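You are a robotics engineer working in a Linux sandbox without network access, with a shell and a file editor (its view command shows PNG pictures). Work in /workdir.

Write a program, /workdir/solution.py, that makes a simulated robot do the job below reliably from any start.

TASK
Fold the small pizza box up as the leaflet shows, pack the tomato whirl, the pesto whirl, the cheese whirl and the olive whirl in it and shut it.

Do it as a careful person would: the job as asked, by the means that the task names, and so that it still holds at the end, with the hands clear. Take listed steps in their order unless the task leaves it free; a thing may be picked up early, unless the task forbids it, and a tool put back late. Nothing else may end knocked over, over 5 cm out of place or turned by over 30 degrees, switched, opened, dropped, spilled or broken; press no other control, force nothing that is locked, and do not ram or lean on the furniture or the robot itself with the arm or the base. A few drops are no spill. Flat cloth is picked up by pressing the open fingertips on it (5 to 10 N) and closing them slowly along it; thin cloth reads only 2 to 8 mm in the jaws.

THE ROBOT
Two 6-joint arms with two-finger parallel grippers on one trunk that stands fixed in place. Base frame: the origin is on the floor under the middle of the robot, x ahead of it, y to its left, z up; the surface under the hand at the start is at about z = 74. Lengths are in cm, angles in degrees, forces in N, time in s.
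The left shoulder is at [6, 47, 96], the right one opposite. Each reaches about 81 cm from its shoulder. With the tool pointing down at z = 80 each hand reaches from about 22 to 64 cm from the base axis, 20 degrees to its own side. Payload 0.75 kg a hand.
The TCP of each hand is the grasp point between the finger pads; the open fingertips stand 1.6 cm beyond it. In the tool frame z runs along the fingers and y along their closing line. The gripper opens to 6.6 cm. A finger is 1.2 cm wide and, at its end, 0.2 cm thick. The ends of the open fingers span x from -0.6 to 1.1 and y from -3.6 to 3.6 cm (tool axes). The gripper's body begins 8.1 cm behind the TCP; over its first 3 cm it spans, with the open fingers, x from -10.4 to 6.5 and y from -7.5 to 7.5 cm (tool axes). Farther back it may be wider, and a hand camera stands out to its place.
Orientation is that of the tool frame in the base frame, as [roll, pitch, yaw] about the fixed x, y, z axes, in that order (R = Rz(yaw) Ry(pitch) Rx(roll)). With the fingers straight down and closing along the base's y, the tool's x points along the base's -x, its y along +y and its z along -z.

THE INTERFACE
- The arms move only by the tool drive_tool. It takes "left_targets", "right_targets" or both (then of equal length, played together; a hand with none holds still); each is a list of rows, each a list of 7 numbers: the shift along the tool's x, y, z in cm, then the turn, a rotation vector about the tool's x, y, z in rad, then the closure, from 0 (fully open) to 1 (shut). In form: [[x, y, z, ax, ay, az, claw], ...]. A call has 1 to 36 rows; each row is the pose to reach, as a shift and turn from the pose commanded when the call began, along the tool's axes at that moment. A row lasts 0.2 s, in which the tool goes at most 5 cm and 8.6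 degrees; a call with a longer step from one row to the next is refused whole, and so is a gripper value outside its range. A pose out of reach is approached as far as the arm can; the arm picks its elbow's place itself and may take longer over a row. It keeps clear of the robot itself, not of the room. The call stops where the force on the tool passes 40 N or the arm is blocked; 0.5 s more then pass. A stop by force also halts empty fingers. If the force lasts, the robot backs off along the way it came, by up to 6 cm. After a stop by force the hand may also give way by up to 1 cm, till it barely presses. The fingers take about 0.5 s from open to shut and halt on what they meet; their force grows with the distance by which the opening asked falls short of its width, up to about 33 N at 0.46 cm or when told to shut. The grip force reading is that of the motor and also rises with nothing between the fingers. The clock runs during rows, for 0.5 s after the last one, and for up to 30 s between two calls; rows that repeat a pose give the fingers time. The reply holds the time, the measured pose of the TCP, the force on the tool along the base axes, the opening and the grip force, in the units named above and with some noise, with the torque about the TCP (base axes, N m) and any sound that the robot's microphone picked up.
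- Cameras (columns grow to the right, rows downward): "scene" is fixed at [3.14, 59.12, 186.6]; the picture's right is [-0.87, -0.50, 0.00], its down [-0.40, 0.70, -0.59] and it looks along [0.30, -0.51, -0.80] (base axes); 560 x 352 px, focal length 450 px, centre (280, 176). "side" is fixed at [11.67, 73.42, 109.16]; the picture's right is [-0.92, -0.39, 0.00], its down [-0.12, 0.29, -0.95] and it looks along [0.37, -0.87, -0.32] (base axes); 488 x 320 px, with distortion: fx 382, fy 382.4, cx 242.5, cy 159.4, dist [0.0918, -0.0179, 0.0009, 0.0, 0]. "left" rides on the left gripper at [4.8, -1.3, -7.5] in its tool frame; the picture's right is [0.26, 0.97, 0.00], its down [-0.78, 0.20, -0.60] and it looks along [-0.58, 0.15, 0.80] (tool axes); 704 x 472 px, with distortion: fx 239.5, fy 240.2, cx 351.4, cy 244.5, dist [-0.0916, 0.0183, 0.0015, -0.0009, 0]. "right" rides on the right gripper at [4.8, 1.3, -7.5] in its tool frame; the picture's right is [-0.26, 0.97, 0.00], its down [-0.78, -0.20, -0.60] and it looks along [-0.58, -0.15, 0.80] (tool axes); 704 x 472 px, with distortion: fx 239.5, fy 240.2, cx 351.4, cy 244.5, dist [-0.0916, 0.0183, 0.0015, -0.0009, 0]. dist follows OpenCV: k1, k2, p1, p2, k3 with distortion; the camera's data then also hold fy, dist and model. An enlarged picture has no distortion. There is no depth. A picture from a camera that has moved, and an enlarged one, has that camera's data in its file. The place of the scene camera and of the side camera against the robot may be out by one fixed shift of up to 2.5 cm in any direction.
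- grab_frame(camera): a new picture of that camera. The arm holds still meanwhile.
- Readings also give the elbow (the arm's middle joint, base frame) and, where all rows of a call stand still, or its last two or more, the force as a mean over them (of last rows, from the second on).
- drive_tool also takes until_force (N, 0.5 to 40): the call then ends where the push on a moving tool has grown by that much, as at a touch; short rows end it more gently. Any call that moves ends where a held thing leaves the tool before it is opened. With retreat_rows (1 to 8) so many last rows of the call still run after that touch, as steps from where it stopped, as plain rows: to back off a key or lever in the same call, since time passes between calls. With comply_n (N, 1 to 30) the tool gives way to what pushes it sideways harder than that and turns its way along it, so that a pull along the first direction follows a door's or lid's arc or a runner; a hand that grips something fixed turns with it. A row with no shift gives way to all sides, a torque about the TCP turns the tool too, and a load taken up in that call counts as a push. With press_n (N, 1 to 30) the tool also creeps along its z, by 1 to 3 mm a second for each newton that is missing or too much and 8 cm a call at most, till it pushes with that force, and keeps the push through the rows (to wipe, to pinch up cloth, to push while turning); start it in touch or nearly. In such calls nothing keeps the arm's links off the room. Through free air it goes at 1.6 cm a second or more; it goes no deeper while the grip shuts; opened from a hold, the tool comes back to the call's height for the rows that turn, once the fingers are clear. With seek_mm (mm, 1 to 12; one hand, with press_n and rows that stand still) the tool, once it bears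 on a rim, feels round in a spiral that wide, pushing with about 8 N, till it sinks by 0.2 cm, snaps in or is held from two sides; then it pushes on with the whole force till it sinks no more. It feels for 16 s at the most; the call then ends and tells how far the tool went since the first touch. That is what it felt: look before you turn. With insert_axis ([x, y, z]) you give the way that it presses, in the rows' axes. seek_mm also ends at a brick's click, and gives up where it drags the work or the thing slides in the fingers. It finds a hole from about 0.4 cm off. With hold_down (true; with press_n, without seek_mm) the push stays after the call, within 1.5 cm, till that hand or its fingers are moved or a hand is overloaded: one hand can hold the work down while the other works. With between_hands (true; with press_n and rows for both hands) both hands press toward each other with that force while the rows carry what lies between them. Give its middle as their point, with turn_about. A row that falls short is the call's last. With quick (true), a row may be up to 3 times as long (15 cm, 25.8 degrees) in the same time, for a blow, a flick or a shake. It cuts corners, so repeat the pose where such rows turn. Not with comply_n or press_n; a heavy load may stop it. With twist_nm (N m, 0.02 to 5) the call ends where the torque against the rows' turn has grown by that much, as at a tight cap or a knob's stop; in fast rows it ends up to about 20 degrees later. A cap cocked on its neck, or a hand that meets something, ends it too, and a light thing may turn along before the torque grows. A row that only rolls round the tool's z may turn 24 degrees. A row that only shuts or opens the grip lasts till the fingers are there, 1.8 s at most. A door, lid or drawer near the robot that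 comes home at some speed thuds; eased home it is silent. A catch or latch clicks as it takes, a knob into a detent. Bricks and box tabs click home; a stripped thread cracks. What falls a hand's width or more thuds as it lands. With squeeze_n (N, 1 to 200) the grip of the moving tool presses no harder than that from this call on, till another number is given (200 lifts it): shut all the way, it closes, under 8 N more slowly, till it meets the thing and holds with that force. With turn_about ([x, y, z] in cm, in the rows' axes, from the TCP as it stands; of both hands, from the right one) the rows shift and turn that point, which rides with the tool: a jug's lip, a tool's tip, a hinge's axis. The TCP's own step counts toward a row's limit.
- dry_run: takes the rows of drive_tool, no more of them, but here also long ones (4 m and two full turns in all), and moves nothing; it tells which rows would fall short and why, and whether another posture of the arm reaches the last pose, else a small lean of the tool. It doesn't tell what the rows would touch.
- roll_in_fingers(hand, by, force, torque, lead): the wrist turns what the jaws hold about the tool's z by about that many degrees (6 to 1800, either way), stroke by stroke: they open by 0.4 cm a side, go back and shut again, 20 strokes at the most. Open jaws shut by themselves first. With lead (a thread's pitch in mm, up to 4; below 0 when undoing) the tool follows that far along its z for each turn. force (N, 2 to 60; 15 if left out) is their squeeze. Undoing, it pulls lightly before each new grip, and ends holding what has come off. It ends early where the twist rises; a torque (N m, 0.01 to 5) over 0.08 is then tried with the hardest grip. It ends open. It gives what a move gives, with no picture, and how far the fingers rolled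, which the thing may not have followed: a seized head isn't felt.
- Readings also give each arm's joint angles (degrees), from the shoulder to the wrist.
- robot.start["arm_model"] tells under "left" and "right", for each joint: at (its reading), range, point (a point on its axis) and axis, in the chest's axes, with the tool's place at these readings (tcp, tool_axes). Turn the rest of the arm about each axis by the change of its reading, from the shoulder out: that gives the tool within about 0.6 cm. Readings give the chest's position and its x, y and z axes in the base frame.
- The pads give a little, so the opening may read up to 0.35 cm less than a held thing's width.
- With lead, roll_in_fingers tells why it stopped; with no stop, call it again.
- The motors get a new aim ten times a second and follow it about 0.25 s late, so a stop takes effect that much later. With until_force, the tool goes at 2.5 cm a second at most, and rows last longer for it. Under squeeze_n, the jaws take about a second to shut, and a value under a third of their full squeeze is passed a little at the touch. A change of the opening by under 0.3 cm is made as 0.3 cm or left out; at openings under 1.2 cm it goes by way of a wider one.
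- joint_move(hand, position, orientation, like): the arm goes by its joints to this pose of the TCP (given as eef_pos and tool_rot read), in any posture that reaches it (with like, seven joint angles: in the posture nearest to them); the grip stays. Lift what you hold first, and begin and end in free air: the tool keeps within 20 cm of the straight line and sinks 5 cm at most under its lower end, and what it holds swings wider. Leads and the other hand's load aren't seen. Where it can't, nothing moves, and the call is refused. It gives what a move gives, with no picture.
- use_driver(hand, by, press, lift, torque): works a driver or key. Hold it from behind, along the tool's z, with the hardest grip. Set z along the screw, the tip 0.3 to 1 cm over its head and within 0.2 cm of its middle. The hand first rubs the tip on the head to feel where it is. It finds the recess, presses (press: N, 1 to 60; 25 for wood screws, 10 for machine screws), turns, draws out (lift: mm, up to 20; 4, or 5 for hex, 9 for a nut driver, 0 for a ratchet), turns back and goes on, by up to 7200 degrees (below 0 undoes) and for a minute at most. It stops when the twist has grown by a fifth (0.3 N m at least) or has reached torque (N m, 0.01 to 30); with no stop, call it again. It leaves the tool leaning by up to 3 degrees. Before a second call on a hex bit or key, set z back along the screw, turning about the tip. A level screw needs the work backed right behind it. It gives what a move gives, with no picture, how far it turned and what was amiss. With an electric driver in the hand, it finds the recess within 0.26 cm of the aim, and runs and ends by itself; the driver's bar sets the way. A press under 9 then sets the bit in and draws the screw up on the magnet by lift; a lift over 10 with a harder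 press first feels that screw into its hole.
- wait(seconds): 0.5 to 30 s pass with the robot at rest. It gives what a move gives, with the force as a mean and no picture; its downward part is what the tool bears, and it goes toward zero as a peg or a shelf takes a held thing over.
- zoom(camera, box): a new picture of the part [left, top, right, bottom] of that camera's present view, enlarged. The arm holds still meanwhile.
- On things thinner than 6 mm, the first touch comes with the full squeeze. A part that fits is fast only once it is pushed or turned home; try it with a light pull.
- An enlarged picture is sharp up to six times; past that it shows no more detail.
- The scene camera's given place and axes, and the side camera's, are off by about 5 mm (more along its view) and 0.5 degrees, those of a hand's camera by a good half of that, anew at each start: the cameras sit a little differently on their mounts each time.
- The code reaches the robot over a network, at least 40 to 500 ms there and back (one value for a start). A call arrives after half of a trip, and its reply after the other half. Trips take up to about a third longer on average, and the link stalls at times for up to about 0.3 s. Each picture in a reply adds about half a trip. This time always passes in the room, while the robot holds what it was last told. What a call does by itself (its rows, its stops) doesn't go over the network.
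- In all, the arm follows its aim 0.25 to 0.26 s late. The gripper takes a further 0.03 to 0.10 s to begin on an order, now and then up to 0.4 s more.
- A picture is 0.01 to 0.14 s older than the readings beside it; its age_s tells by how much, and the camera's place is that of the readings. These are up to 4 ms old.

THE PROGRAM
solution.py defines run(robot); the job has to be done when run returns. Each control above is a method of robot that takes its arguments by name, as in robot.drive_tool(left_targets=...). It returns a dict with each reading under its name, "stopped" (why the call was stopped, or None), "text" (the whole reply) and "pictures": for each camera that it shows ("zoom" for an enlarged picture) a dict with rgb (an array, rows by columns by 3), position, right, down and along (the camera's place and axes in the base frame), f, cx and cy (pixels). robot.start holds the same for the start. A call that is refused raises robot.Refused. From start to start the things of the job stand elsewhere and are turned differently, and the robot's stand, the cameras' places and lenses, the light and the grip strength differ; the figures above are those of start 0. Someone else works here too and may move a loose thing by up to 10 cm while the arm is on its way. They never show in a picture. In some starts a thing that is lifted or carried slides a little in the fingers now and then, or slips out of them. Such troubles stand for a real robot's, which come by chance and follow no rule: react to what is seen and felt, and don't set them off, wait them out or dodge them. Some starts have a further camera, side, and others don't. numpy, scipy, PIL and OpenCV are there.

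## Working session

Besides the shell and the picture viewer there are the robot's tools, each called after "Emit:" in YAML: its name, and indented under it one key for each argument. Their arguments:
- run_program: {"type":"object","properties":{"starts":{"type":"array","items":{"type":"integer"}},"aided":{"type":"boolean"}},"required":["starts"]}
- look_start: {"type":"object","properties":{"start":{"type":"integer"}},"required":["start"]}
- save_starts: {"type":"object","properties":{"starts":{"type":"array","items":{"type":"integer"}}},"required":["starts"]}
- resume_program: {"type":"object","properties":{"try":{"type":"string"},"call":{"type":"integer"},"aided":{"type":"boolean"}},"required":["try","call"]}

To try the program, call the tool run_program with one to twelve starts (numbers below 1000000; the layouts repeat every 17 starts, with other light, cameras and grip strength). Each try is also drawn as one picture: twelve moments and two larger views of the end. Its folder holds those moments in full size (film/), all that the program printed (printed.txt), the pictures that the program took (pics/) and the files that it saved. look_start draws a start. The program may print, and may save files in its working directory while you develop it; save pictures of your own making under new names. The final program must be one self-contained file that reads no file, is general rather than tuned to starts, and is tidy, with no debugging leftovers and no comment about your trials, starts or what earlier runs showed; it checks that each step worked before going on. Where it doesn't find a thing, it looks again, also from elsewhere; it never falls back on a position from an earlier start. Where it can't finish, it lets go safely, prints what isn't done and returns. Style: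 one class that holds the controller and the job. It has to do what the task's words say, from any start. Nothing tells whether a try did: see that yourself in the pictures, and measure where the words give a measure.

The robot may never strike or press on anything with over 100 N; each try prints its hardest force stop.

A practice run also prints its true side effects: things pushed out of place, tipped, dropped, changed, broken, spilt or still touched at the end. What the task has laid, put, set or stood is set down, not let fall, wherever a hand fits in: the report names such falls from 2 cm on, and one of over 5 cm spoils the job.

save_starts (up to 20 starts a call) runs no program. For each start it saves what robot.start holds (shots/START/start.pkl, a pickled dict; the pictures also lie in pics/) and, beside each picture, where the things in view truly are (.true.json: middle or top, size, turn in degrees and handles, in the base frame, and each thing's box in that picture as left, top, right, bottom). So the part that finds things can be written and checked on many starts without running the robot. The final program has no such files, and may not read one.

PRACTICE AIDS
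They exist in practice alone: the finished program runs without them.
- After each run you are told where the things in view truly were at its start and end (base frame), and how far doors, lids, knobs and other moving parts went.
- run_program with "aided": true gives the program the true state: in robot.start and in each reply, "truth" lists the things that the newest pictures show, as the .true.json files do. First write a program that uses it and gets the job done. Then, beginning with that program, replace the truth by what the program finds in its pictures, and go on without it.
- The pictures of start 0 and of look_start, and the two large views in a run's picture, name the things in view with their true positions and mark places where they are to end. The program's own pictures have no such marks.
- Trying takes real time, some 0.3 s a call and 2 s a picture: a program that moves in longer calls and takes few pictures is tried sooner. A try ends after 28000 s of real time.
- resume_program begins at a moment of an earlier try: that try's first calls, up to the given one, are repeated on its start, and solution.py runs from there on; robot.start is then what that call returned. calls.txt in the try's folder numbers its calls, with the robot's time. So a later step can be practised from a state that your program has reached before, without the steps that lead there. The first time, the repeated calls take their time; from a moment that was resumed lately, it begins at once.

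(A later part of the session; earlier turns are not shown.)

```bash
cd /workdir && cat p1_arm.py p2_box.py
```

```text
    # ------------------------------------------------------------------ the arms

    def build_arm(self, hand):
        model = self.reading["arm_model"][hand]
        chest, axes = np.array(self.reading["chest position"]), np.array(self.reading["chest axes"])
        return SimpleNamespace(
            zero=np.array(model["at"])[JOINTS],
            limits=np.array(model["range"])[JOINTS].T,
            points=np.array(model["point"])[JOINTS] @ axes + chest,
            axes=self.unit(np.array(model["axis"])[JOINTS] @ axes),
            tcp=np.array(model["tcp"]) @ axes + chest,
            frame=Rotation.from_matrix((np.array(model["tool_axes"]) @ axes).T).as_matrix(),
            gap=OPEN, mount=np.zeros(6), cast=None)

    def joints(self, hand):
        return np.array(self.reading[hand + "_joint angles"], float)[JOINTS]

    def forward(self, hand, joints):
        """The fingertips' middle, the tool's axes, and each joint's point and axis."""
        arm = self.arms[hand]
        turn, shift, points, axes = np.eye(3), np.zeros(3), [], []
        for point, axis, angle in zip(arm.points, arm.axes, joints - arm.zero):
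            points.append(turn @ point + shift)
            axes.append(turn @ axis)
            turn = turn @ self.rot(axis, angle)
            shift = points[-1] - turn @ point
        frame = turn @ arm.frame
        return turn @ arm.tcp + shift + frame @ TIP, frame, np.array(points), np.array(axes)

    def inverse(self, hand, tip, frame, seed, margin=0.0):
        """The joint readings at which the hand truly has this pose, and by how much they miss it."""
        low, high = self.arms[hand].limits
        offsets, joints = self.state[OFFSETS[hand]], np.array(seed, float)
        for _ in range(40):
            at, axes_now, points, axes = self.forward(hand, joints + offsets)
            error = np.r_[tip - at, 0.35 * self.rotvec(frame @ axes_now.T)]
            if np.abs(error).max() < 2e-3:
                break
            slope = np.c_[np.radians(np.cross(axes, at - points)), 0.35 * axes].T
            step = slope.T @ np.linalg.solve(slope @ slope.T + 1e-4 * np.eye(6), error)
            joints = np.clip(joints + step * min(1, 17 / np.abs(step).max()), low + margin, high - margin)
        return joints, np.linalg.norm(error)

    def posture(self, hand, goal):
        """Joint angles for a pose, found afresh, and by how much they miss it."""
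        arm = self.arms[hand]
        seed = np.array([0.0, 20, 70, 0, 85, 0])
        bearing = [np.degrees(np.arctan2(*(point - arm.points[0])[1::-1]))
                   for point in (self.forward(hand, seed)[0], goal.tip - 20 * goal.frame[:, 2])]
        seed[0] = np.sign(arm.axes[0, 2]) * self.wrap(bearing[1] - bearing[0])
        return min((self.inverse(hand, goal.tip, goal.frame, seed + [0, 0, 0, 0, 0, roll], 3) for roll in (0, 110, -110)),
                   key=lambda found: round(found[1], 1))

    def strain(self, hand, goals):
        """How awkward a path is: the worst miss, and else how near the wrist comes to the end of its roll."""
        joints, worst = self.posture(hand, goals[0])[0], 0
        for goal in goals:
            joints, miss = self.inverse(hand, goal.tip, goal.frame, joints, 3)
            worst = max(worst, 100 * miss + abs(joints[5]))
        return worst

    def pose(self, hand):
        """Where the fingertips' middle and the tool's axes truly are."""
        return self.forward(hand, self.joints(hand) + self.state[OFFSETS[hand]])[:2]

    def opening(self, hand):
        return self.reading[hand + "_opening"]

    @staticmethod
    def goal(tip=None, frame=None, gap=None, push=(0, 0, 0), finger=0.0, rest=0):
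        """A pose and opening to reach, the force to exert there at this place along the jaws, and rows to stay."""
        return SimpleNamespace(tip=tip, frame=frame, gap=gap, push=np.array(push, float), finger=finger, rest=rest)

    def lead(self, hand, joints, wrench=np.zeros(6)):
        """How far the soft joints must be told ahead to bear the hand and exert this force and torque."""
        tip, frame, points, axes = self.forward(hand, joints + self.state[OFFSETS[hand]])
        wrench = wrench + WEIGHT * np.r_[UP, np.cross(UP, WEIGHT_BEHIND * frame[:, 2])]
        return np.degrees(np.c_[np.cross(axes, tip - points), axes] @ wrench / 100 / STIFFNESS)

    def resume(self, hand):
        """Take up an arm that has been told to stay where it is."""
        arm = self.arms[hand]
        arm.aim, arm.sense, arm.load, arm.gain = self.joints(hand), np.zeros(6), np.zeros(6), 0.8
        tip, frame = self.forward(hand, arm.aim + 0.75 * self.lead(hand, arm.aim))[:2]
        arm.sent = tip - frame @ TIP, frame

    def plan(self, hand, goals, step, turn, hold):
        """Rows of joint angles, with the lead that the soft and sticky joints need to get there."""
        arm = self.arms[hand]
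        offsets = self.state[OFFSETS[hand]]
        joints, sense, load, gap = arm.aim, arm.sense, arm.load, arm.gap
        tip, frame = self.forward(hand, joints + offsets)[:2]
        rows, before = [], joints + self.lead(hand, joints, load)
        for goal in goals:
            end_tip = tip if goal.tip is None else np.array(goal.tip, float)
            end_frame = frame if goal.frame is None else goal.frame
            end_gap = gap if goal.gap is None else goal.gap
            swing = self.rotvec(end_frame @ frame.T)
            end_load = np.r_[goal.push, np.cross(end_frame[:, 1] * goal.finger, goal.push)]
            count = int(np.ceil(max(1, np.linalg.norm(end_tip - tip) / step, np.linalg.norm(swing) / turn,
                                    np.linalg.norm(end_load[:3] - load[:3]) / 5)))
            for part in np.arange(1, count + 1) / count:
                at = tip + part * (end_tip - tip)
                wrench = load + part * (end_load - load)
                reached, miss = self.inverse(hand, at, self.rot(swing, part) @ frame, joints)
                if miss > 0.5:
                    raise Stuck(f"the {hand} hand can't reach {np.round(at, 1)}")
                lead = self.lead(hand, reached, wrench)
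                sense = np.clip(sense + (reached + lead - before) / 0.15, -1, 1)
                joints, before = reached, reached + lead
                rows.append(SimpleNamespace(aim=joints, sense=sense, load=wrench, gap=gap + part * (end_gap - gap),
                                            joints=before + STICTION * sense))
            rows += rows[-1:] * goal.rest
            tip, frame, gap, load = end_tip, end_frame, end_gap, end_load
        rows += rows[-1:] * max(hold, int(gap != arm.gap))
        gaps = [arm.gap] + [row.gap for row in rows]
        return [SimpleNamespace(**{**vars(row), "gap": late}) for row, late in zip(rows, gaps)]

    def steps(self, hand, rows):
        """The tool poses to command for these rows, none too far from the one before."""
        queue, (last_tcp, last_frame) = [], self.arms[hand].sent
        for row in rows:
            tip, frame = self.forward(hand, row.joints)[:2]
            shift, swing = tip - frame @ TIP - last_tcp, self.rotvec(frame @ last_frame.T)
            count = int(np.ceil(max(1, np.linalg.norm(shift) / 4.8, np.linalg.norm(swing) / 8.3)))
            for part in np.arange(1, count + 1) / count:
                queue.append((last_tcp + part * shift, self.rot(swing, part) @ last_frame, row))
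            last_tcp, last_frame = queue[-1][:2]
        return queue

    def move(self, hand, *goals, step=2.5, turn=6.0, hold=0, carrying=False, **options):
        """Go through the goals. False if the hand was stopped on the way or lost what it was carrying."""
        arm = self.arms[hand]
        queue = self.steps(hand, self.plan(hand, goals, step, turn, hold))
        while queue:
            chunk, (origin, axes) = queue[:36], arm.sent
            rows = [np.r_[(tcp - origin) @ axes, np.radians(self.rotvec(axes.T @ frame)),
                          np.clip(1 - row.gap / OPEN, 0, 1)].tolist() for tcp, frame, row in chunk]
            self.reading = self.robot.drive_tool(**{hand + "_targets": rows}, **options)
            stopped = self.reading["stopped"]
            number = re.search(r"row (\d+)", stopped or "")
            done = min(int(number.group(1)), len(chunk)) if number else len(chunk)
            (tcp, frame, row), queue = chunk[done - 1], queue[done:]
            arm.sent, arm.aim, arm.sense, arm.load, arm.gap = (tcp, frame), row.aim, row.sense, row.load, row.gap
            if stopped:
                self.resume(hand)
                if carrying or "left the tool" not in stopped:
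                    return False
                queue = self.steps(hand, [row] + [entry[2] for entry in queue])
        return "out of reach" not in self.reading["text"]

    def settle(self, hand, tip, frame=None, gap=None, within=0.2, **options):
        """Reach a pose in free air exactly, and learn what pose the arm was truly told."""
        arm, goals = self.arms[hand], []
        if frame is not None:
            change = self.posture(hand, self.goal(tip, frame))[0] - arm.aim
            start, count = self.pose(hand)[0], int(abs(change[5]) / 60)
            for part in np.arange(1, count + 1) / (count + 1):
                midway = self.forward(hand, arm.aim + part * change + self.state[OFFSETS[hand]])[1]
                goals.append(self.goal(start + part * (tip - start), midway))
        for _ in range(3):
            if not self.move(hand, *goals, self.goal(tip, frame, gap), turn=8, **options):
                return False
            goals = []
            (aimed, aimed_frame), (now, now_frame) = (self.forward(hand, q)[:2] for q in (arm.aim, self.joints(hand)))
            miss, arm.aim = np.linalg.norm(now - aimed), self.joints(hand)
            if miss > 3:
                return False
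            tcp, sent = arm.sent
            turned = self.rot(self.rotvec(now_frame @ aimed_frame.T), arm.gain) @ sent
            arm.sent, arm.gain = (tcp + (sent - turned) @ TIP + arm.gain * (now - aimed), turned), max(0.7 * arm.gain, 0.4)
            if miss < within:
                break
        return True
    # ------------------------------------------------------------------ the box

    def build_blank(self):
        """The panels, a map of which one covers each spot of the flat blank, and points along their edges."""
        panels = [(name, parent, crease, out, np.array(half + [(-x, y) for x, y in half[::-1]], float))
                  for name, parent, crease, out, half in SPINE]
        for side, sign in SIDES.items():
            flip = np.array([sign, 1.0])
            panels += [(f"{side} {name}", f"{side} side" if parent == "side" else parent, flip * crease, flip * out,
                        flip * outline) for name, parent, crease, out, outline in PAIRS]
        self.index = {panel[0]: i for i, panel in enumerate(panels)}
        self.parent = [self.index.get(panel[1], -1) for panel in panels]
        self.crease = np.array([[*panel[2], CARD / 2] for panel in panels])
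        self.outward = np.array([[*panel[3], 0.0] for panel in panels])
        self.hinge = np.cross(self.outward, UP)
        self.carried = np.zeros((len(panels), len(panels)), bool)
        self.sheet = np.full((1200, 600), -1, np.int16)
        for i, panel in enumerate(panels):
            cv2.fillPoly(self.sheet, [np.round((panel[4] + [15, 22]) * 320).astype(np.int32)], i, shift=4)
            if i:
                self.carried[i] = self.carried[self.parent[i]]
                self.carried[i, i] = True
        loops = [(i, panel[4], 1) for i, panel in enumerate(panels)]
        loops += [(0, np.array(SLOT) * [sign, 1], -1) for sign in SIDES.values()]
        rows = []
        for i, corners, solid in loops:
            following = np.roll(corners, -1, 0)
            way = solid * np.sign(np.sum(corners[:, 0] * following[:, 1] - corners[:, 1] * following[:, 0]))
            for start, end in zip(corners, following):
                length, along = np.linalg.norm(end - start), self.unit(end - start)
                out, count = way * np.array([along[1], -along[0]]), round(length / 0.7)
                for k in range(count):
                    point = start + (k + 0.5) / count * (end - start)
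                    other = self.panel_at(point + 0.08 * out)
                    fold = -1 if other < 0 else other if self.parent[other] == i else i if self.parent[i] == other else -1
                    rows.append([i, fold, *point, 0, *along, 0, *out, 0, length / count])
        rows = np.array(rows)
        self.rim = SimpleNamespace(panel=rows[:, 0].astype(int), fold=rows[:, 1].astype(int), point=rows[:, 2:5],
                                   along=rows[:, 5:8], out=rows[:, 8:11], length=rows[:, 11])

    def panel_at(self, flat):
        cell = np.clip(np.round((flat[..., :2] + [15, 22]) * 20), 0, [599, 1199]).astype(int)
        return self.sheet[cell[..., 1], cell[..., 0]]

    def panel_frames(self, state):
        """The turn and shift that take each panel from the flat blank to its place in the room."""
        roll, pitch, yaw = state[TURN]
        turns, shifts = [self.rot([roll, pitch, 0]) @ self.rot(UP, yaw)], [state[PLACE]]
        for i, angle in list(enumerate(state[FOLDS]))[1:]:
            parent = self.parent[i]
            turns.append(turns[parent] @ self.rot(self.hinge[i], angle))
            shifts.append(shifts[parent] + (turns[parent] - turns[i]) @ self.crease[i])
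        return np.array(turns), np.array(shifts)

    @property
    def yaw(self):
        return self.state[TURN][2]

    def way(self, x, y, z=0.0):
        """A direction of the box frame in the room."""
        return self.rot(UP, self.yaw) @ [x, y, z]

    def spot(self, x, y, z=0.0):
        """A point of the box frame in the room."""
        return self.state[PLACE] + self.way(x, y, z)

    def placed(self, name, flat, angles=()):
        """Where a point of a panel is, and how the panel is turned, were these creases at these angles."""
        state = self.state.copy()
        for crease, angle in dict(angles).items():
            state[FOLDS.start + self.index[crease]] = angle
        turns, shifts = self.panel_frames(state)
        turn = turns[self.index[name]]
        return turn @ [*flat, CARD / 2] + shifts[self.index[name]], turn

    def angle(self, *names):
        return sum(self.state[FOLDS][self.index[name]] for name in names)

    def expect(self, name, angle, doubt):
        """Forget what was seen of a crease."""
        i = FOLDS.start + self.index[name]
        self.state[i] = angle
        self.spread[i], self.spread[:, i] = 0, 0
        self.spread[i, i] = doubt ** 2

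    def disturb(self, shift=1.0, turn=4.0, folds=0.7):
        """Allow for the box having been touched."""
        self.spread += np.diag(np.r_[np.zeros(12), shift, shift, 0, 0, 0, turn, 0, [folds] * 14] ** 2)
```

```bash
cd /workdir && cat p4_job.py p9_tail.py dev.py solution.py
```

```text
    # ------------------------------------------------------------------ handling

    def facing(self, hand):
        """The tool's yaw at which the jaws close across the box and the camera faces its front or lid."""
        return self.yaw + (90 if hand == "left" else -90)

    def hover(self, hand, place, **options):
        """Bring the hand over a pose that depends on the box, look, and correct till it is there."""
        for _ in range(4):
            goal = place()
            if not self.settle(hand, goal.tip, goal.frame, goal.gap, within=0.6, **options):
                raise Stuck(f"the {hand} hand is blocked")
            if not self.look(hand):
                raise Stuck("the box isn't to be seen")
            if np.linalg.norm(place().tip - self.pose(hand)[0]) < 1.5:
                return

    def drag(self, hand, xy, yaw, at=(0, 0), force=10):
        for _ in range(4):
            self.hover(hand, lambda: self.goal(self.spot(*at, 8), self.pointing(self.facing(hand)), OPEN))
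            shift, turn = np.r_[xy - self.state[PLACE][:2], 0], self.wrap(yaw - self.yaw)
            if np.linalg.norm(shift) < 1.8 and abs(turn) < 6:
                return
            frame = self.pointing(self.facing(hand))
            self.settle(hand, self.spot(*at, 1.2), frame)
            start = self.spot(*at, CARD)
            self.move(hand, self.goal(start), self.goal(push=-force * UP), step=0.5)
            self.state[PLACE] += shift
            self.state[TURN.stop - 1] += turn
            self.move(hand, self.goal(self.spot(*at, CARD), self.pointing(self.facing(hand)), push=-force * UP), step=0.7, turn=3)
            self.note('drag', hand)
            self.move(hand, self.goal(), self.goal(self.spot(*at, 8)))
            self.disturb(0.5 + 0.2 * np.linalg.norm(shift), 3 + 0.3 * abs(turn))

    def note(self, *a):
        pass

    def jaws(self, job, inside, roll, width, height=CARD, press=0.0, gap=None, rest=0):
        """The hand astride a crease: one fingertip this far inside it, and rolled about that tip."""
        inward = -self.way(*self.outward[self.index[job.panel]])
        toward = np.degrees(np.arctan2(inward[1], inward[0]))
        across = -inward * np.cos(np.radians(roll)) + UP * np.sin(np.radians(roll))
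        tip = self.spot(*job.at, height) + inside * inward + width / 2 * across
        return self.goal(tip, self.pointing(toward + 90 * job.outer, -roll, toward), width if gap is None else gap,
                         -press * UP, -job.outer * width / 2 * (roll > -4), rest)

    def span(self, job, inside, angle, roll):
        """The opening at which the outer finger touches the panel."""
        angle, roll, radius = np.radians(angle), np.radians(roll), np.linspace(0, job.width, 60)
        x = -radius * np.cos(angle) - CARD / 2 * np.sin(angle) - inside
        z = radius * np.sin(angle) - CARD / 2 * (1 + np.cos(angle))
        across, up = z * np.sin(roll) - x * np.cos(roll), x * np.sin(roll) + z * np.cos(roll)
        return across[up >= 0].max() if (up >= 0).any() else across[-1]

    def prise(self, job, most, press=14):
        """Raise a flat or low panel: pinch its edge against a fingertip on its neighbour and roll the hand."""
        hand, angle = job.hand, np.radians(self.angle(*job.creases))
        edge, rise = job.width * np.cos(angle), max(job.width * np.sin(angle) - CARD / 2, 0)
        inside, flat = OPEN - edge, rise < 0.8
        if flat:
            above = self.jaws(job, inside - 0.6, -7, OPEN, 1.8)
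            inside, roll = inside + 0.6, 3
            landing = [self.jaws(job, inside - 1.2, -7, OPEN, 0.8, 3, rest=1), self.jaws(job, inside, -7, OPEN, 0.8, 2, rest=1),
                       self.jaws(job, inside, -4.5, OPEN, 0.5, press)]
            pinch = [self.jaws(job, inside, tilt, OPEN, max(CARD, -0.115 * tilt), press, gap)
                     for tilt, gap in zip(np.linspace(-4.5, roll, 12), np.linspace(OPEN, OPEN - 1.3, 12))]
        else:
            above, roll = self.jaws(job, inside - 0.5, 0, OPEN, 1.6), 0
            landing = [self.jaws(job, inside - 0.5, 0, OPEN, 0.6), self.jaws(job, inside, 0, OPEN, 0.6),
                       self.jaws(job, inside, 0, OPEN, press=1, rest=1), self.jaws(job, inside, 0, OPEN, press=press)]
            pinch = [self.jaws(job, inside, 0, OPEN, press=press, gap=OPEN - 2, rest=3)]
        self.settle(hand, above.tip, above.frame)
        held = self.move(hand, *landing, step=0.4, turn=2)
        self.note('down', hand, job)
        held = held and self.move(hand, *pinch, hold=2, squeeze_n=8)
        self.note('shut', hand, job)
        width, reached = self.opening(hand), 0
        inside, reach = inside - (OPEN - width) / 2, width - edge
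        held = held and (width > OPEN - 1.2 or not flat)
        self.arms[hand].gap = width - 0.5
        for rolls in np.linspace(roll, most, 7)[1:].reshape(3, 2) if held else ():
            goals = []
            for roll in rolls:
                along = min(rise + reach * np.sin(np.radians(roll)), job.width)
                width = np.sqrt(job.width ** 2 - along ** 2) + reach * np.cos(np.radians(roll))
                goals.append(self.jaws(job, inside, roll, width, press=press, gap=width - 0.5))
            reached = roll + np.degrees(np.arcsin(along / job.width))
            held = self.move(hand, *goals, turn=3, carrying=True)
            self.note('roll', hand, job)
            if not held or (flat and self.opening(hand) < width - 0.45):
                break
        self.let_go(job, inside, roll)
        return reached

    def let_go(self, job, inside, roll):
        """Open the jaws about the inner fingertip, so that the panel springs back freely, and lift the hand."""
        self.arms[job.hand].gap = self.opening(job.hand)
        for press in (10, 2, 0):
            if self.move(job.hand, self.jaws(job, inside, 0.6 * roll, OPEN, press=press),
                         self.jaws(job, inside, 0.3 * roll, OPEN, press=0.4 * press), self.jaws(job, inside, 0.1 * roll, OPEN, 0.8),
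                         self.jaws(job, inside, 0, OPEN, 7), step=1.5, turn=4, squeeze_n=200):
                return
        raise Stuck(f"the {job.hand} hand is caught")

    def bend(self, job, target, most=40, press=(12, 18)):
        """Fold a steep panel over: one fingertip holds its neighbour down while the other closes on it."""
        hand, angle = job.hand, self.angle(*job.creases)
        inside = min(OPEN - job.width * np.cos(np.radians(angle)) - 0.6, job.width + 0.3)
        above = self.jaws(job, inside, 0, OPEN, 1.5)
        self.settle(hand, above.tip, above.frame)
        self.move(hand, self.jaws(job, inside, 0, OPEN, press=1, rest=2), self.jaws(job, inside, 0, OPEN, press=press[0]), step=0.5)
        self.note('down', hand, job)
        goals = []
        for bent in np.linspace(angle, target, 16):
            roll = np.clip(0.8 * (bent - max(angle, 65)), 0, most)
            goals.append(self.jaws(job, inside, roll, self.span(job, inside, bent, roll), press=np.interp(bent, (80, 130), press)))
        for k in range(0, 16, 4):
            done = self.move(hand, *goals[k:k + 4], turn=4, squeeze_n=200)
            self.note('bend', hand, job)
            if not done:
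                break
        self.let_go(job, inside, roll)

    def fold(self, job, rest, target, **k):
        """Crease a panel that lies beside a flat one, in stages, till it stays at about this angle."""
        for _ in range(12):
            self.hover(job.hand, lambda: self.jaws(job, 1.5, 0, OPEN, 9))
            angle = self.angle(*job.creases)
            if angle >= rest:
                return
            if job.home and np.linalg.norm(self.state[PLACE][:2] - job.home) > 3:
                self.drag("left", job.home, 180)
                continue
            if angle < 50:
                reached = self.prise(job, 41 if angle < 12 else 32 if angle < 22 else 46)
            else:
                reached = min(target, 135 if angle < 58 else 180)
                self.bend(job, reached, **k)
            for crease in job.creases:
                self.expect(crease, (max(0.6 * reached - 8 * len(job.creases), angle) + angle) / 2 / len(job.creases), 15)
            self.disturb()
        raise Stuck(f"the {job.panel} doesn't stay up")

    def pin(self, hand, at, yaw, lean=0, toward=0, press=12):
        """Hold the blank down with the open fingertips."""
        def frame():
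            return self.pointing(self.yaw + yaw, lean, self.yaw + toward)
        self.hover(hand, lambda: self.goal(self.spot(*at, 10), frame(), OPEN))
        self.settle(hand, self.spot(*at, 1.5), frame())
        self.move(hand, self.goal(self.spot(*at, CARD), push=-UP, rest=2), self.goal(push=-press * UP), step=0.5)
        self.note('pin', hand)

    def fork(self, side, end, flip, angle, gap, lift=0.0):
        """The jaws round an ear from above, with the ear at this angle."""
        sign, name = SIDES[side], f"{side} {'back' if end > 0 else 'front'} ear"
        point, turn = self.placed(name, (sign * (10.6 + lift), end * 12.6), {name: angle})
        along, across = -sign * turn[:, 0], flip * turn[:, 2]
        return self.goal(point, np.c_[np.cross(across, along), across, along], gap)

    def fold_ear(self, hand, side, end, target=146):
        name = f"{side} {'back' if end > 0 else 'front'} ear"
        flip = min((1, -1), key=lambda flip: self.strain(hand, [self.fork(side, end, flip, angle, 0) for angle in (0, 50, 100, 150)]))
        self.hover(hand, lambda: self.fork(side, end, flip, self.angle(name), OPEN, 8))
        first = self.angle(name)
        goal = self.fork(side, end, flip, first, 3, 4)
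        self.settle(hand, goal.tip, goal.frame, goal.gap)
        self.move(hand, self.fork(side, end, flip, first, 3), self.fork(side, end, flip, first, 0.6), step=1, hold=3)
        self.note('fork', hand)
        goals = [self.fork(side, end, flip, angle, 0.6) for angle in np.linspace(first, target, 18)]
        for k in range(0, 18, 3):
            self.move(hand, *goals[k:k + 3], hold=1)
            self.note('ear', hand)
        rest = 0.6 * (target - 12)
        self.move(hand, *[self.fork(side, end, flip, angle, 0.6) for angle in np.linspace(target, rest, 8)],
                  self.fork(side, end, flip, rest, 2.5), self.goal(rest=2), self.fork(side, end, flip, rest, 2.5, 8))
        self.expect(name, rest, 20)
        self.disturb(0.3, 1, 3)
    def lift(self, hand, height=10):
        tip, frame = self.pose(hand)
        self.move(hand, self.goal(), self.goal(tip + height * UP))

    def outer_tip(self, job, inside, height, roll, width=OPEN, push=(0, 0), rest=0):
        """The hand astride a crease, placed by its outer fingertip, which pushes inward and down."""
        goal = self.jaws(job, inside + width * np.cos(np.radians(roll)), roll, width,
                         height - width * np.sin(np.radians(roll)), rest=rest)
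        goal.finger = job.outer * width / 2
        goal.push = -push[0] * self.way(*self.outward[self.index[job.panel]]) - push[1] * UP
        return goal

    def strip_edge(self):
        """How far inside the front crease and how high the free edge of the inner wall is."""
        edge = (self.placed("inner", (0, -19.5))[0] - self.spot(0, -8.65)) @ self.rot(UP, self.yaw)
        return edge[1], edge[2]

    def curl_front(self, job):
        """Lift the flat strip's edge off the table with a fingertip that bears hard on it."""
        hand = job.hand
        above = self.outer_tip(job, -11.7, 1.2, -6)
        self.settle(hand, above.tip, above.frame)
        goals = [self.outer_tip(job, -11.7, 0, -6, push=(0, 3), rest=1), self.outer_tip(job, -10.85, 0, -6, push=(14, 2), rest=1)]
        for angle in np.radians(np.linspace(5, 50, 8)):
            slant = max(angle - 0.25, 0)
            goals.append(self.outer_tip(job, -5.5 - 5.35 * np.cos(angle), 5.35 * np.sin(angle), -6,
                                        push=(15 * np.cos(slant), 15 * np.sin(slant))))
        for k in range(0,10,2):
            self.move(hand, *goals[k:k+2], step=0.4)
            self.note('curl', hand)
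        self.move(hand, self.outer_tip(job, -11.7, 3.5, -6), self.outer_tip(job, -11.7, 8, -6))
        for name in ("top", "inner"):
            self.expect(name, 7, 8)
        self.disturb()

    def raise_front(self, job):
        """Take the strip's raised edge up on the outer finger's pad."""
        hand, (inside, height) = job.hand, self.strip_edge()
        low = max(height - 1.5, 0.1)
        above = self.outer_tip(job, inside - 1, height + 1, -10)
        self.settle(hand, above.tip, above.frame)
        path = [(inside - 1, low), (inside + 0.9, low), (-9.3, 2), (-8.2, 4), (-6.5, 5.6), (-4.5, 6.8), (-2.5, 7.6), (-0.5, 7.8), (1, 7.5)]
        for point in path:
            self.move(hand, self.outer_tip(job, *point, -10), step=0.6)
            self.note('up', hand)
        self.snap('top',self.spot(0,-10,5),9)
        self.move(hand, self.outer_tip(job, -4, 9, -10), self.outer_tip(job, -8, 10, -10), self.outer_tip(job, -9, 14, -10))
        for name, angle in (("front", 35), ("top", 15), ("inner", 15)):
            self.expect(name, angle, 15)
        self.disturb()

    def astride(self, job, inner, outer, push=(0, 0), rest=0):
        """The hand with its two fingertips at these places, each given as (inside the crease, height)."""
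        inward, up = np.subtract(inner, outer)
        goal = self.outer_tip(job, *outer, -np.degrees(np.arctan2(up, inward)), np.hypot(inward, up), push, rest)
        goal.finger = 0
        return goal

    def roll_front(self, job):
        """Push the inner wall over with one finger, prop the front wall with the other, and pinch them together."""
        hand = job.hand
        above = self.astride(job, (-8.5, 9), (-11.7, 5.8))
        self.settle(hand, above.tip, above.frame, above.gap)
        path = [((-8, 4.7), (-11.2, 1.5), 0), ((-5.8, 4.9), (-8.8, 1.5), 0), ((-3.7, 6.3), (-6.1, 2.7), 0), ((-1.1, 7.1), (-3.1, 3.4), 0),
                ((0.2, 7.1), (-1.3, 3.7), 0), ((1.6, 9.3), (-0.9, 3.7), 0), ((2.5, 8.45), (-0.9, 3.6), 4), ((3, 7.4), (-0.9, 3.5), 7), 
                ((3.2, 6.3), (-0.9, 3.4), 10), ((3.15, 5.2), (-0.9, 3.2), 13), ((2.7, 4.5), (-0.8, 3.2), 13), ((2.4, 3.4), (-0.6, 2.9), 10), 
                ((2.0, 2.4), (-0.4, 2.4), 8), ((1.5, 1.5), (-0.2, 1.6), 8), ((1.1, 1.0), (-0.15, 1.1), 8)]
        for k, (inner, outer, press) in enumerate(path):
            ok = self.move(hand, self.astride(job, inner, outer, (0, press)), step=0.6, turn=3)
            self.note('over', hand)
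            if k in (): self.snap(f'o{k:02d}', self.spot(0, -8, 4), 8)
            if not ok:
                return
        for k in range(3):
            for height, gap, press in ((1.0, 0.7, 8), (0.7, 0.7, 20), (0.7, 1.3, 5), (1.5, 1.3, 0), (1.5, 0.7, 0)):
                goal = self.astride(job, (0.9, height), (-0.15, height + 0.08), (0, press))
                goal.gap = gap
                self.move(hand, goal, hold=2)
                self.note('click', hand)
        self.move(hand, self.astride(job, (2, 1.5), (-1, 1.5), rest=2), self.astride(job, (2, 10), (-1, 10)))
        self.note('free', hand)

def run(robot):
    PizzaBoxJob(robot).run()
import os,sys,pickle,time,traceback
os.environ.setdefault('OPENBLAS_NUM_THREADS','1')
from job import *
np.set_printoptions(suppress=True,precision=2,linewidth=220)
NM={'front wall':'front','wall top':'top','inner wall':'inner','back wall':'back','lid flap':'flap','right lid wing':'right wing','left lid wing':'left wing'}
def short(n): return ''.join(w[0] for w in n.split()) if ' ' in n else n[:2]
class Link:
    def __init__(s,r,n=0): s.r=r; s.start=r.start; s.n=n; s.T={}; s.fresh={}; s.note(r.start); s.Refused=r.Refused
    def note(s,o):
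        s.fresh={}
        for t in o.get('truth',[]):
            n=t['name'].replace('small pizza box','').strip(); s.fresh[NM.get(n,n) or 'box']=t
        s.T.update(s.fresh)
    def __getattr__(s,k):
        f=getattr(s.r,k)
        def g(**a):
            o=f(**a); s.n+=1; s.note(o)
            ex=[l[:170] for l in o['text'].split('\n') if not l.startswith(('left_','right_','time_s','chest','left joints','right joints','stops so far'))]
            if ex and k=='drive_tool': print('   !!',s.n,[e[:110] for e in ex])
            return o
        return g
class Dev(PizzaBoxJob):
    def __init__(s,robot,state=None):
        if not isinstance(robot,Off): sys.stdout=open('log.txt','w',buffering=1)
        if state:
            s.__dict__.update(pickle.load(open(state if state[0]=='/' else '/workdir/runs/'+state,'rb'))); s.robot=Link(robot,s.calls); s.robot.T={**s.T,**s.robot.T}; s.build_blank()
            for a in s.arms.values(): a.gain=getattr(a,'gain',.9)
        else: super().__init__(Link(robot))
        s.dump=True
    def save(s,name):
        s.calls=s.robot.n; s.T=s.robot.T; s.reading={k:v for k,v in s.reading.items() if k!='pictures'}
        pickle.dump({k:v for k,v in s.__dict__.items() if k not in('robot','sheet')},open(name+'.pkl','wb')); print('SAVED',name,'at call',s.calls)
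    def tr(s,fresh=False):
        T=s.robot.fresh if fresh else s.robot.T; b=T.get('box')
        return (f"{b['centre'][0]},{b['centre'][1]},{b['yaw']%360:.0f} {b['tilt'] or ''} " if b else '')+' '.join(f"{short(n)}={t['now']:.0f}" for n,t in T.items() if 'now' in t and abs(t['now'])>1.5 and n in s.robot.fresh)
    def draw(s,view,state):
        im=view.rgb.copy(); e=s.edges(view,state,np.ones(15,bool),3)
        if e:
            for uv,l,f in zip(e.pixels,e.like.max(1),e.free):
                if f: cv2.circle(im,tuple(np.round(uv*8).astype(int)),10,(0,255,0) if l>.35 else (255,0,0),-1,cv2.LINE_AA,3)
        return im
    def fit(s,view,starts=()):
        pri=(s.state.copy(),s.spread.copy()); t=time.time(); ok=super().fit(view,starts); st,ev,am,su=s.last_fit; T=s.robot.fresh
        b=s.robot.T.get('box'); e=f"({st[12]-b['centre'][0]:.1f},{st[13]-b['centre'][1]:.1f},{s.wrap(st[17]-b['yaw']):.0f})" if b else ''
        sd=np.sqrt(np.diag(s.spread))
        a=' '.join(f"{short(n)}={st[18+i]:.0f}"+(f"/{T[n]['now']:.0f}" if n in T else '')+(f"~{sd[18+i]:.0f}" if sd[18+i]>4 else '') for n,i in s.index.items() if i and(pri[1][18+i,18+i]>36 or(n in T and abs(T[n]['now']-st[18+i])>4)))
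        print(f" {s.robot.n} look {view.hand[0]} {'ok' if ok else 'FAIL'} {ev:.0f}/{am:.0f} s{su:.0f} box {st[12]:.1f},{st[13]:.1f},{st[17]:.0f} err{e} {a}")
        if s.dump:
            cv2.imwrite(f'v{s.robot.n:03d}.jpg',s.draw(view,st)[:,:,::-1])
            pickle.dump((pri,starts,{k:v for k,v in s.reading.items() if k!='pictures'},view.hand,{h:a.mount for h,a in s.arms.items()},T),open(f'v{s.robot.n:03d}.pk','wb'))
        return ok
    def snap(s,name,p=None,r=10,cam='side'):
        if not hasattr(s,'cams'): s.cams={}
        if cam not in s.cams: s.cams[cam]={k:v for k,v in s.robot.grab_frame(camera=cam)['pictures'][cam].items()}
        c=s.cams[cam]; d=(s.spot(0,0,3) if p is None else p)-c['position']; z=d@c['along']; u=c['cx']+c['f']*(d@c['right'])/z; v=c['cy']+c['f']*(d@c['down'])/z; w=c['f']*r/z; H,W=c['rgb'].shape[:2]
        o=s.robot.zoom(camera=cam,box=[int(x) for x in np.clip([u-1.5*w,v-w,u+1.5*w,v+w],0,[W,H,W,H])]); cv2.imwrite(name+'.png',o['pictures']['zoom']['rgb'][:,:,::-1])
def guard(f):
    def run(robot):
        try: f(robot)
        except Exception as e: print(''.join(l for l in traceback.format_exc().splitlines(True) if '^^' not in l and '~~' not in l)[-700:])
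    return run
class Off:
    offline=1; Refused=Exception
    def __init__(s,n):
        import json
        s.start=pickle.load(open(f'/workdir/shots/{n}/start.pkl','rb')); s.start['truth']=[t for c in s.start['pictures'] for t in json.load(open(f'/workdir/shots/{n}/pics/000_{c}.true.json'))['things']]
def note(s,tag,h,job=None):
    tip,R=s.pose(h); a=s.arms[h]; aim=s.forward(h,a.aim+s.state[OFFSETS[h]])[0]; w=s.opening(h); B=s.rot(UP,s.yaw)
    print(f"   {s.robot.n} {tag} {h[0]} at {(tip-s.state[PLACE])@B} err {(tip-aim)@B} w {w}/{a.gap:.1f} gf {s.reading[h+'_grip_force']:.0f} F {np.round(s.reading[h+'_force']).astype(int)} | {s.tr()}")
Dev.note=note
import sys
sys.path.insert(0,'/workdir')
from dev import *
@guard
def run(robot):
    d=Dev(robot,'042_start7/raised.pkl')
    job=SimpleNamespace(hand='left',panel='front',at=(0,-8.65),outer=1)
    d.roll_front(job)
    d.snap('oz',r=12)
    for n in ('front','top','inner','left side','right side','left front ear','right front ear'): d.expect(n,90,5)
    d.look('left')
    d.save('front')
```

```bash
cd /workdir && ls runs | tail -12 && ls runs/$(ls runs | tail -1) && ./lg 60 200 | tail -50; cat p3_see.py | head -60; ls pics
```

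```text
036_start7
037_start7
038_start7
039_start7
040_start7
041_start7
042_start7
043_start7
044_start7
045_start7
046_start7
047_start7
calls.txt
film
film.png
front.pkl
log.txt
oz.png
pics
printed.txt
solution.py
v268.jpg
v268.pk
/workdir/runs/002_start0/
    # ------------------------------------------------------------------ seeing

    def take(self, hand):
        """A new picture of a hand's camera."""
        return self.prepare(hand, self.robot.grab_frame(camera=hand)["pictures"][hand])

    def prepare(self, hand, picture):
        """A picture's colours and its camera's place on the tool."""
        joints = self.joints(hand)
        tip, frame = self.forward(hand, joints)[:2]
        axes = Rotation.from_matrix(np.array([picture[key] for key in ("right", "down", "along")]).T).as_matrix()
        logs = np.log(cv2.GaussianBlur(picture["rgb"].astype(np.float32), (0, 0), 0.7) + 6)
        view = SimpleNamespace(
            hand=hand, joints=joints, rgb=picture["rgb"], gap=self.opening(hand), size=np.array(logs.shape[1::-1]),
            seat=(np.array(picture["position"]) - tip) @ frame + TIP, sight=frame.T @ axes,
            focal=np.array([picture["f"], picture.get("fy") or picture["f"]]),
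            centre=np.array([picture["cx"], picture["cy"]], float),
            lens=np.zeros(5) if picture.get("dist") is None else np.array(picture["dist"], float),
            light=logs.mean(2), warm=logs[..., 0] - logs[..., 2])
        arm = self.arms[hand]
        if arm.cast is None:
            arm.cast = np.clip(np.median(view.warm[-60:, np.r_[:90, -90:0]]), -0.15, 0.15)
        view.warm -= arm.cast
        view.card = np.clip((view.warm - np.interp(view.light, np.log([190, 230]), [0.12, 0.03])) / 0.1, 0, 1)
        view.free = 1 - cv2.dilate(self.dark_parts(view) | self.own_fingers(view), np.ones((7, 7)))
        view.layers = np.dstack([view.light, view.warm, view.card, view.free]).astype(np.float32)
        return view

    @staticmethod
    def dark_parts(view):
        """Broad, dark and colourless patches: the arms and the tray."""
        dark = ((np.abs(cv2.blur(view.warm, (3, 3))) < 0.17) & (view.light < np.log(95))).astype(np.uint8)
        dark = cv2.morphologyEx(dark, cv2.MORPH_OPEN, np.ones((3, 3)))
        dark = cv2.morphologyEx(dark, cv2.MORPH_CLOSE, np.ones((5, 5)))
        count, patches = cv2.connectedComponents(dark)
        broad = np.zeros(count, np.uint8)
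        broad[np.unique(patches[cv2.morphologyEx(dark, cv2.MORPH_OPEN, np.ones((15, 15))) > 0])] = 1
        return broad[patches]

    def own_fingers(self, view):
        mask = np.zeros(view.light.shape, np.uint8)
        camera = self.on_tool(view, self.arms[view.hand].mount)
        for sign in (1, -1):
            outer, first, second, inner = self.project(view, camera, (FINGER + [0, view.gap / 2, 0]) * [1, sign, 1])
            wedge = [first + 700 * self.unit(outer - first), first, second, second + 700 * self.unit(inner - second)]
            cv2.fillConvexPoly(mask, np.round(wedge).astype(np.int32), 1)
        return mask

    def on_tool(self, view, mount):
        return view.seat + mount[:3], self.rot(mount[3:]) @ view.sight

    def camera(self, view, state):
        """Where the camera truly was, its axes, and the points and axes of the joints that carried it."""
        tip, frame, points, axes = self.forward(view.hand, view.joints + state[OFFSETS[view.hand]])
        seat, sight = self.on_tool(view, self.arms[view.hand].mount)
        return tip + frame @ (seat - TIP), frame @ sight, points, axes

    @staticmethod
    def project(view, camera, points):
        local = (points - camera[0]) @ camera[1]
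g.png
g2.png
m.png
m1.png
o.png
top.pngcut: /workdir/runs/002_start0//log.txt: No such file or directory
```

```bash
cd /workdir && cat lg; cut -c1-230 runs/047_start7/log.txt; ls runs/047_start7/film; python3 - <<'E'
import json
t=json.load(open('shots/7/pics/000_scene.true.json'))
for th in t['things']: print({k:v for k,v in th.items() if k!='box'})
print([ (k,v) for k,v in t.items() if k!='things'])
E
```

```text
#!/bin/sh
# show the log of the latest (or n-th last) run
d=$(ls -d /workdir/runs/*/ | tail -${1:-1} | head -1); echo $d; cut -c1-${2:-200} $d/log.txt
   236 over l at [ -0.05 -18.24   2.9 ] err [-0.05  0.01 -0.2 ] w 4.52/4.5 gf 0 F [-10   1   6] | 38.7,15.5,186  rs=72 rfe=77 fr=26 ls=72 to=30 lfe=78 in=13
   237 over l at [  0.03 -16.08   3.01] err [ 0.03 -0.13 -0.19] w 4.51/4.5 gf 0 F [-7  2  7] | 38.7,15.5,186  rs=72 rfe=77 fr=30 ls=72 to=34 lfe=78 in=14
   238 over l at [  0.03 -13.66   4.4 ] err [ 0.03 -0.11 -0.1 ] w 4.5/4.3 gf 0 F [-9  2  7] | 38.7,15.5,186  rs=72 rfe=77 fr=48 ls=72 to=38 lfe=78 in=14
   239 over l at [ -0.13 -10.8    5.08] err [-0.13 -0.05 -0.17] w 4.19/4.2 gf 0 F [-8  4  7] | 38.7,15.5,186  rs=72 rfe=81 fr=66 ls=72 to=44 lfe=81 in=16
   240 over l at [-0.11 -9.3   5.24] err [-0.11 -0.1  -0.16] w 3.75/3.7 gf 1 F [-9  5  9] | 38.7,15.5,186  rs=72 rfe=85 fr=76 ls=72 to=43 lfe=85 in=17
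   241 over l at [-0.27 -8.47  6.35] err [-0.27 -0.17 -0.15] w 6.2/6.1 gf 1 F [  8   3 -12] | 38.7,15.5,186  rs=72 rfe=86 fr=80 ls=72 to=32 lfe=86 in=13
   242 over l at [-0.03 -8.08  5.78] err [-0.03 -0.23 -0.25] w 5.89/5.9 gf 1 F [-2  3 -6] | 38.7,15.5,186  rs=72 rfe=89 fr=80 ls=73 to=43 lfe=89 in=18
   243 over l at [-0.03 -7.7   5.29] err [-0.04 -0.1  -0.16] w 5.68/5.5 gf 2 F [-2  1 -2] | 38.7,15.5,186  rs=74 rfe=96 fr=82 ls=74 to=50 lfe=96 in=24
   244 over l at [-0.07 -7.34  5.17] err [-0.07  0.16  0.32] w 5.18/5.0 gf 5 F [-2 -1  3] | 38.7,15.5,186  rs=77 rfe=102 fr=84 ls=77 to=52 lfe=102 in=30
   245 over l at [-0.07 -7.12  4.48] err [-0.07  0.4   0.28] w 4.8/4.5 gf 6 F [-6 -2 17] | 38.7,15.5,186  rs=82 rfe=106 fr=86 ls=82 to=46 lfe=106 in=52
   246 over l at [-0.03 -7.73  3.25] err [-0.03 -0.03 -0.6 ] w 3.87/3.7 gf 2 F [ 5 -3  8] | 38.7,15.5,186  rs=88 rfe=89 fr=83 ls=88 to=50 lfe=89 in=78
   247 over l at [ 0.32 -7.94  2.42] err [ 0.32 -0.19 -0.73] w 3.13/3.0 gf 1 F [-9  6  6] | 38.7,15.5,186  rs=89 rfe=89 fr=87 ls=89 to=58 lfe=89 in=91
   248 over l at [ 0.26 -7.94  1.81] err [ 0.26 -0.09 -0.59] w 2.46/2.4 gf 1 F [-10   6   4] | 38.7,15.5,186  rs=89 rfe=90 fr=88 ls=89 to=58 lfe=90 in=101
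   249 over l at [ 0.31 -8.2   0.88] err [ 0.31 -0.2  -0.67] w 1.78/1.7 gf 1 F [-6  4  3] | 38.7,15.5,186  rs=88 rfe=90 fr=90 ls=88 to=57 lfe=90 in=114
   250 over l at [ 0.39 -8.36  0.4 ] err [ 0.39 -0.18 -0.65] w 1.16/1.3 gf 3 F [-7  5  6] | 38.7,15.5,186  rs=88 rfe=90 fr=90 ls=88 to=58 lfe=90 in=120
   251 click l at [ 0.4  -8.47  0.35] err [ 0.4  -0.2  -0.69] w 0.9/0.7 gf 9 F [ 5 -5  1] | 38.7,15.5,186  rs=88 rfe=90 fr=90 ls=88 to=60 lfe=90 in=120
   252 click l at [ 0.35 -8.42  0.28] err [ 0.35 -0.14 -0.46] w 0.91/0.7 gf 10 F [ 2 -2 29] | 38.7,15.5,186  rs=88 rfe=90 fr=90 ls=88 to=60 lfe=90 in=119
   253 click l at [ 0.06 -8.33  0.53] err [ 0.06 -0.05 -0.21] w 1.2/1.3 gf 6 F [ 0  2 -6] | 38.7,15.5,186  rs=88 rfe=90 fr=90 ls=88 to=55 lfe=90 in=121
   254 click l at [ 0.07 -8.44  1.29] err [ 0.07 -0.16 -0.25] w 0.97/1.3 gf 16 F [ 0  2 -9] | 38.7,15.4,186  rs=88 rfe=90 fr=91 ls=88 to=56 lfe=90 in=123
   255 click l at [-0.02 -8.38  1.46] err [-0.02 -0.1  -0.08] w 0.91/0.7 gf 13 F [-2  3 -3] | 38.8,15.4,186  rs=88 rfe=90 fr=90 ls=88 to=59 lfe=90 in=121
   256 click l at [-0.05 -8.35  1.09] err [-0.05 -0.08  0.05] w 0.91/0.7 gf 14 F [ 1  1 19] | 38.8,15.4,186  rs=88 rfe=90 fr=90 ls=88 to=60 lfe=90 in=119
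   257 click l at [-0.01 -8.42  0.3 ] err [-0.01 -0.14 -0.44] w 0.89/0.7 gf 10 F [ 6 -3 19] | 38.8,15.4,186  rs=88 rfe=90 fr=90 ls=88 to=61 lfe=90 in=119
   258 click l at [ 0.12 -8.28  0.37] err [ 0.12 -0.   -0.37] w 1.35/1.3 gf 1 F [-3  0 -2] | 38.8,15.4,186  rs=88 rfe=90 fr=90 ls=88 to=56 lfe=90 in=119
   259 click l at [ 0.25 -8.26  1.21] err [ 0.25  0.02 -0.33] w 1.37/1.3 gf 3 F [  1  -2 -12] | 38.7,15.4,186  rs=88 rfe=90 fr=90 ls=88 to=54 lfe=90 in=120
   260 click l at [ 0.14 -8.37  1.32] err [ 0.14 -0.09 -0.22] w 0.91/0.7 gf 13 F [  1   1 -11] | 38.8,15.4,186  rs=88 rfe=90 fr=90 ls=88 to=59 lfe=90 in=121
   261 click l at [ 0.1  -8.36  1.05] err [ 0.1  -0.08  0.01] w 0.9/0.7 gf 13 F [-8  6 17] | 38.8,15.4,186  rs=88 rfe=90 fr=90 ls=88 to=60 lfe=90 in=119
   262 click l at [ 0.19 -8.42  0.27] err [ 0.19 -0.14 -0.47] w 0.89/0.7 gf 13 F [ 2  0 20] | 38.8,15.4,186  rs=88 rfe=90 fr=90 ls=88 to=61 lfe=90 in=119
   263 click l at [ 0.11 -8.22  0.41] err [ 0.11  0.05 -0.33] w 1.35/1.3 gf 1 F [-4  1 -1] | 38.8,15.4,186  rs=88 rfe=90 fr=90 ls=88 to=56 lfe=90 in=118
   264 click l at [ 0.06 -8.24  1.24] err [ 0.06  0.04 -0.3 ] w 1.35/1.3 gf 2 F [ -1   0 -11] | 38.8,15.4,186  rs=88 rfe=90 fr=90 ls=88 to=54 lfe=90 in=120
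   265 click l at [ 0.06 -8.41  1.32] err [ 0.06 -0.13 -0.22] w 0.9/0.7 gf 13 F [ -2   2 -11] | 38.8,15.4,186  rs=88 rfe=90 fr=90 ls=88 to=59 lfe=90 in=121
   266 free l at [-0.02 -8.2  10.05] err [-0.02 -0.05  0.05] w 3.0/3.0 gf 0 F [-2  1 -8] | 38.8,15.4,186  rs=78 rfe=78 fr=52 ls=79 to=34 lfe=79 in=72
 268 look l FAIL 1/68 s20 box 38.7,14.9,186 err(-0.1,-0.5,0) fr=96/52~5 to=90/34~5 in=90/72~5 rs=90/78~5 rfe=90/78~5 ls=86/79~5 lfe=93/79~5
 268 look l FAIL 9/67 s1 box 36.4,14.5,187 err(-2.4,-0.9,1) fr=91/52~5 to=90/34~5 in=90/72~5 rs=90/78~5 rfe=95/78~5 ls=93/79~5 lfe=90/79~5
SAVED front at call 268
00_482s.png
01_482s.png
02_510s.png
03_510s.png
04_510s.png
05_510s.png
06_538s.png
07_538s.png
08_538s.png
09_538s.png
10_548s.png
11_548s.png
{'name': 'small pizza box', 'centre': [41.1, 7.8, 74.1], 'size': [16.3, 17.3, 0.3], 'yaw': -177.0, 'tilt': 0, 'foot_top_z': [74.0, 74.3]}
{'name': 'tomato whirl', 'centre': [35.7, -35.6, 75.5], 'size': [5.2, 5.1, 2.2], 'yaw': -81.0, 'tilt': 0, 'foot_top_z': [74.4, 76.6]}
{'name': 'small pizza box inside', 'top': [41.1, 7.7, 74.3], 'size': [13.6, 13.6], 'yaw': -177.0}
{'name': 'pesto whirl', 'centre': [37.1, -44.1, 75.5], 'size': [5.2, 5.1, 2.2], 'yaw': -11.0, 'tilt': 0, 'foot_top_z': [74.4, 76.6]}
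{'name': 'cheese whirl', 'centre': [44.2, -34.2, 75.5], 'size': [5.2, 5.1, 2.2], 'yaw': 59.0, 'tilt': 0, 'foot_top_z': [74.4, 76.6]}
{'name': 'olive whirl', 'centre': [45.6, -42.7, 75.5], 'size': [5.2, 5.1, 2.2], 'yaw': 129.0, 'tilt': 0, 'foot_top_z': [74.4, 76.6]}
{'name': 'small pizza box right back ear', 'centre': [31.0, -3.9, 74.1], 'handles': [[31.5, -6.1, 74.1]], 'moves': 'turns', 'axis': [-1.0, -0.05, 0.0], 'pivot': [30.8, -1.0, 74.1], 'now': 0.0, 'shut_open': [90.0, 0.0]}
{'name': 'small pizza box right side', 'centre': [30.4, 7.3, 74.1], 'moves': 'turns', 'axis': [-0.05, 1.0, 0.0], 'pivot': [33.0, 7.4, 74.1], 'now': -0.0, 'shut_open': [90.0, 0.0]}
{'name': 'small pizza box back wall', 'centre': [41.7, -3.4, 74.1], 'moves': 'turns', 'axis': [-1.0, -0.05, 0.0], 'pivot': [41.5, -0.8, 74.1], 'now': -0.0, 'shut_open': [90.0, 0.0]}
{'name': 'small pizza box right lid wing', 'centre': [32.6, -14.9, 74.1], 'handles': [[31.1, -16.2, 74.1]], 'moves': 'turns', 'axis': [-0.05, 1.0, 0.0], 'pivot': [34.5, -14.5, 74.1], 'now': 0.0, 'shut_open': [90.0, 0.0]}
{'name': 'small pizza box lid', 'centre': [42.2, -14.1, 74.1], 'moves': 'turns', 'axis': [-1.0, -0.05, 0.0], 'pivot': [41.8, -5.9, 74.1], 'now': 0.0, 'shut_open': [90.0, 0.0]}
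{'name': 'small pizza box right front ear', 'centre': [29.8, 18.5, 74.1], 'handles': [[30.1, 20.8, 74.1]], 'moves': 'turns', 'axis': [1.0, 0.05, 0.0], 'pivot': [29.9, 15.6, 74.1], 'now': -0.0, 'shut_open': [90.0, 0.0]}
{'name': 'small pizza box left back ear', 'centre': [52.4, -2.8, 74.1], 'handles': [[51.5, -5.0, 74.1]], 'moves': 'turns', 'axis': [-1.0, -0.05, 0.0], 'pivot': [52.3, 0.1, 74.1], 'now': 0.0, 'shut_open': [90.0, 0.0]}
{'name': 'small pizza box front wall', 'centre': [40.5, 19.0, 74.1], 'moves': 'turns', 'axis': [1.0, 0.05, 0.0], 'pivot': [40.7, 16.5, 74.1], 'now': -0.0, 'shut_open': [90.0, 0.0]}
{'name': 'small pizza box left side', 'centre': [51.8, 8.4, 74.1], 'moves': 'turns', 'axis': [0.05, -1.0, 0.0], 'pivot': [49.2, 8.2, 74.1], 'now': -0.0, 'shut_open': [90.0, 0.0]}
{'name': 'small baking tray', 'centre': [40.7, -39.2, 74.5], 'size': [19.0, 19.0, 1.0], 'yaw': -81.0, 'tilt': 0, 'foot_top_z': [74.0, 75.0]}
[('time_s', 0.0)]
```

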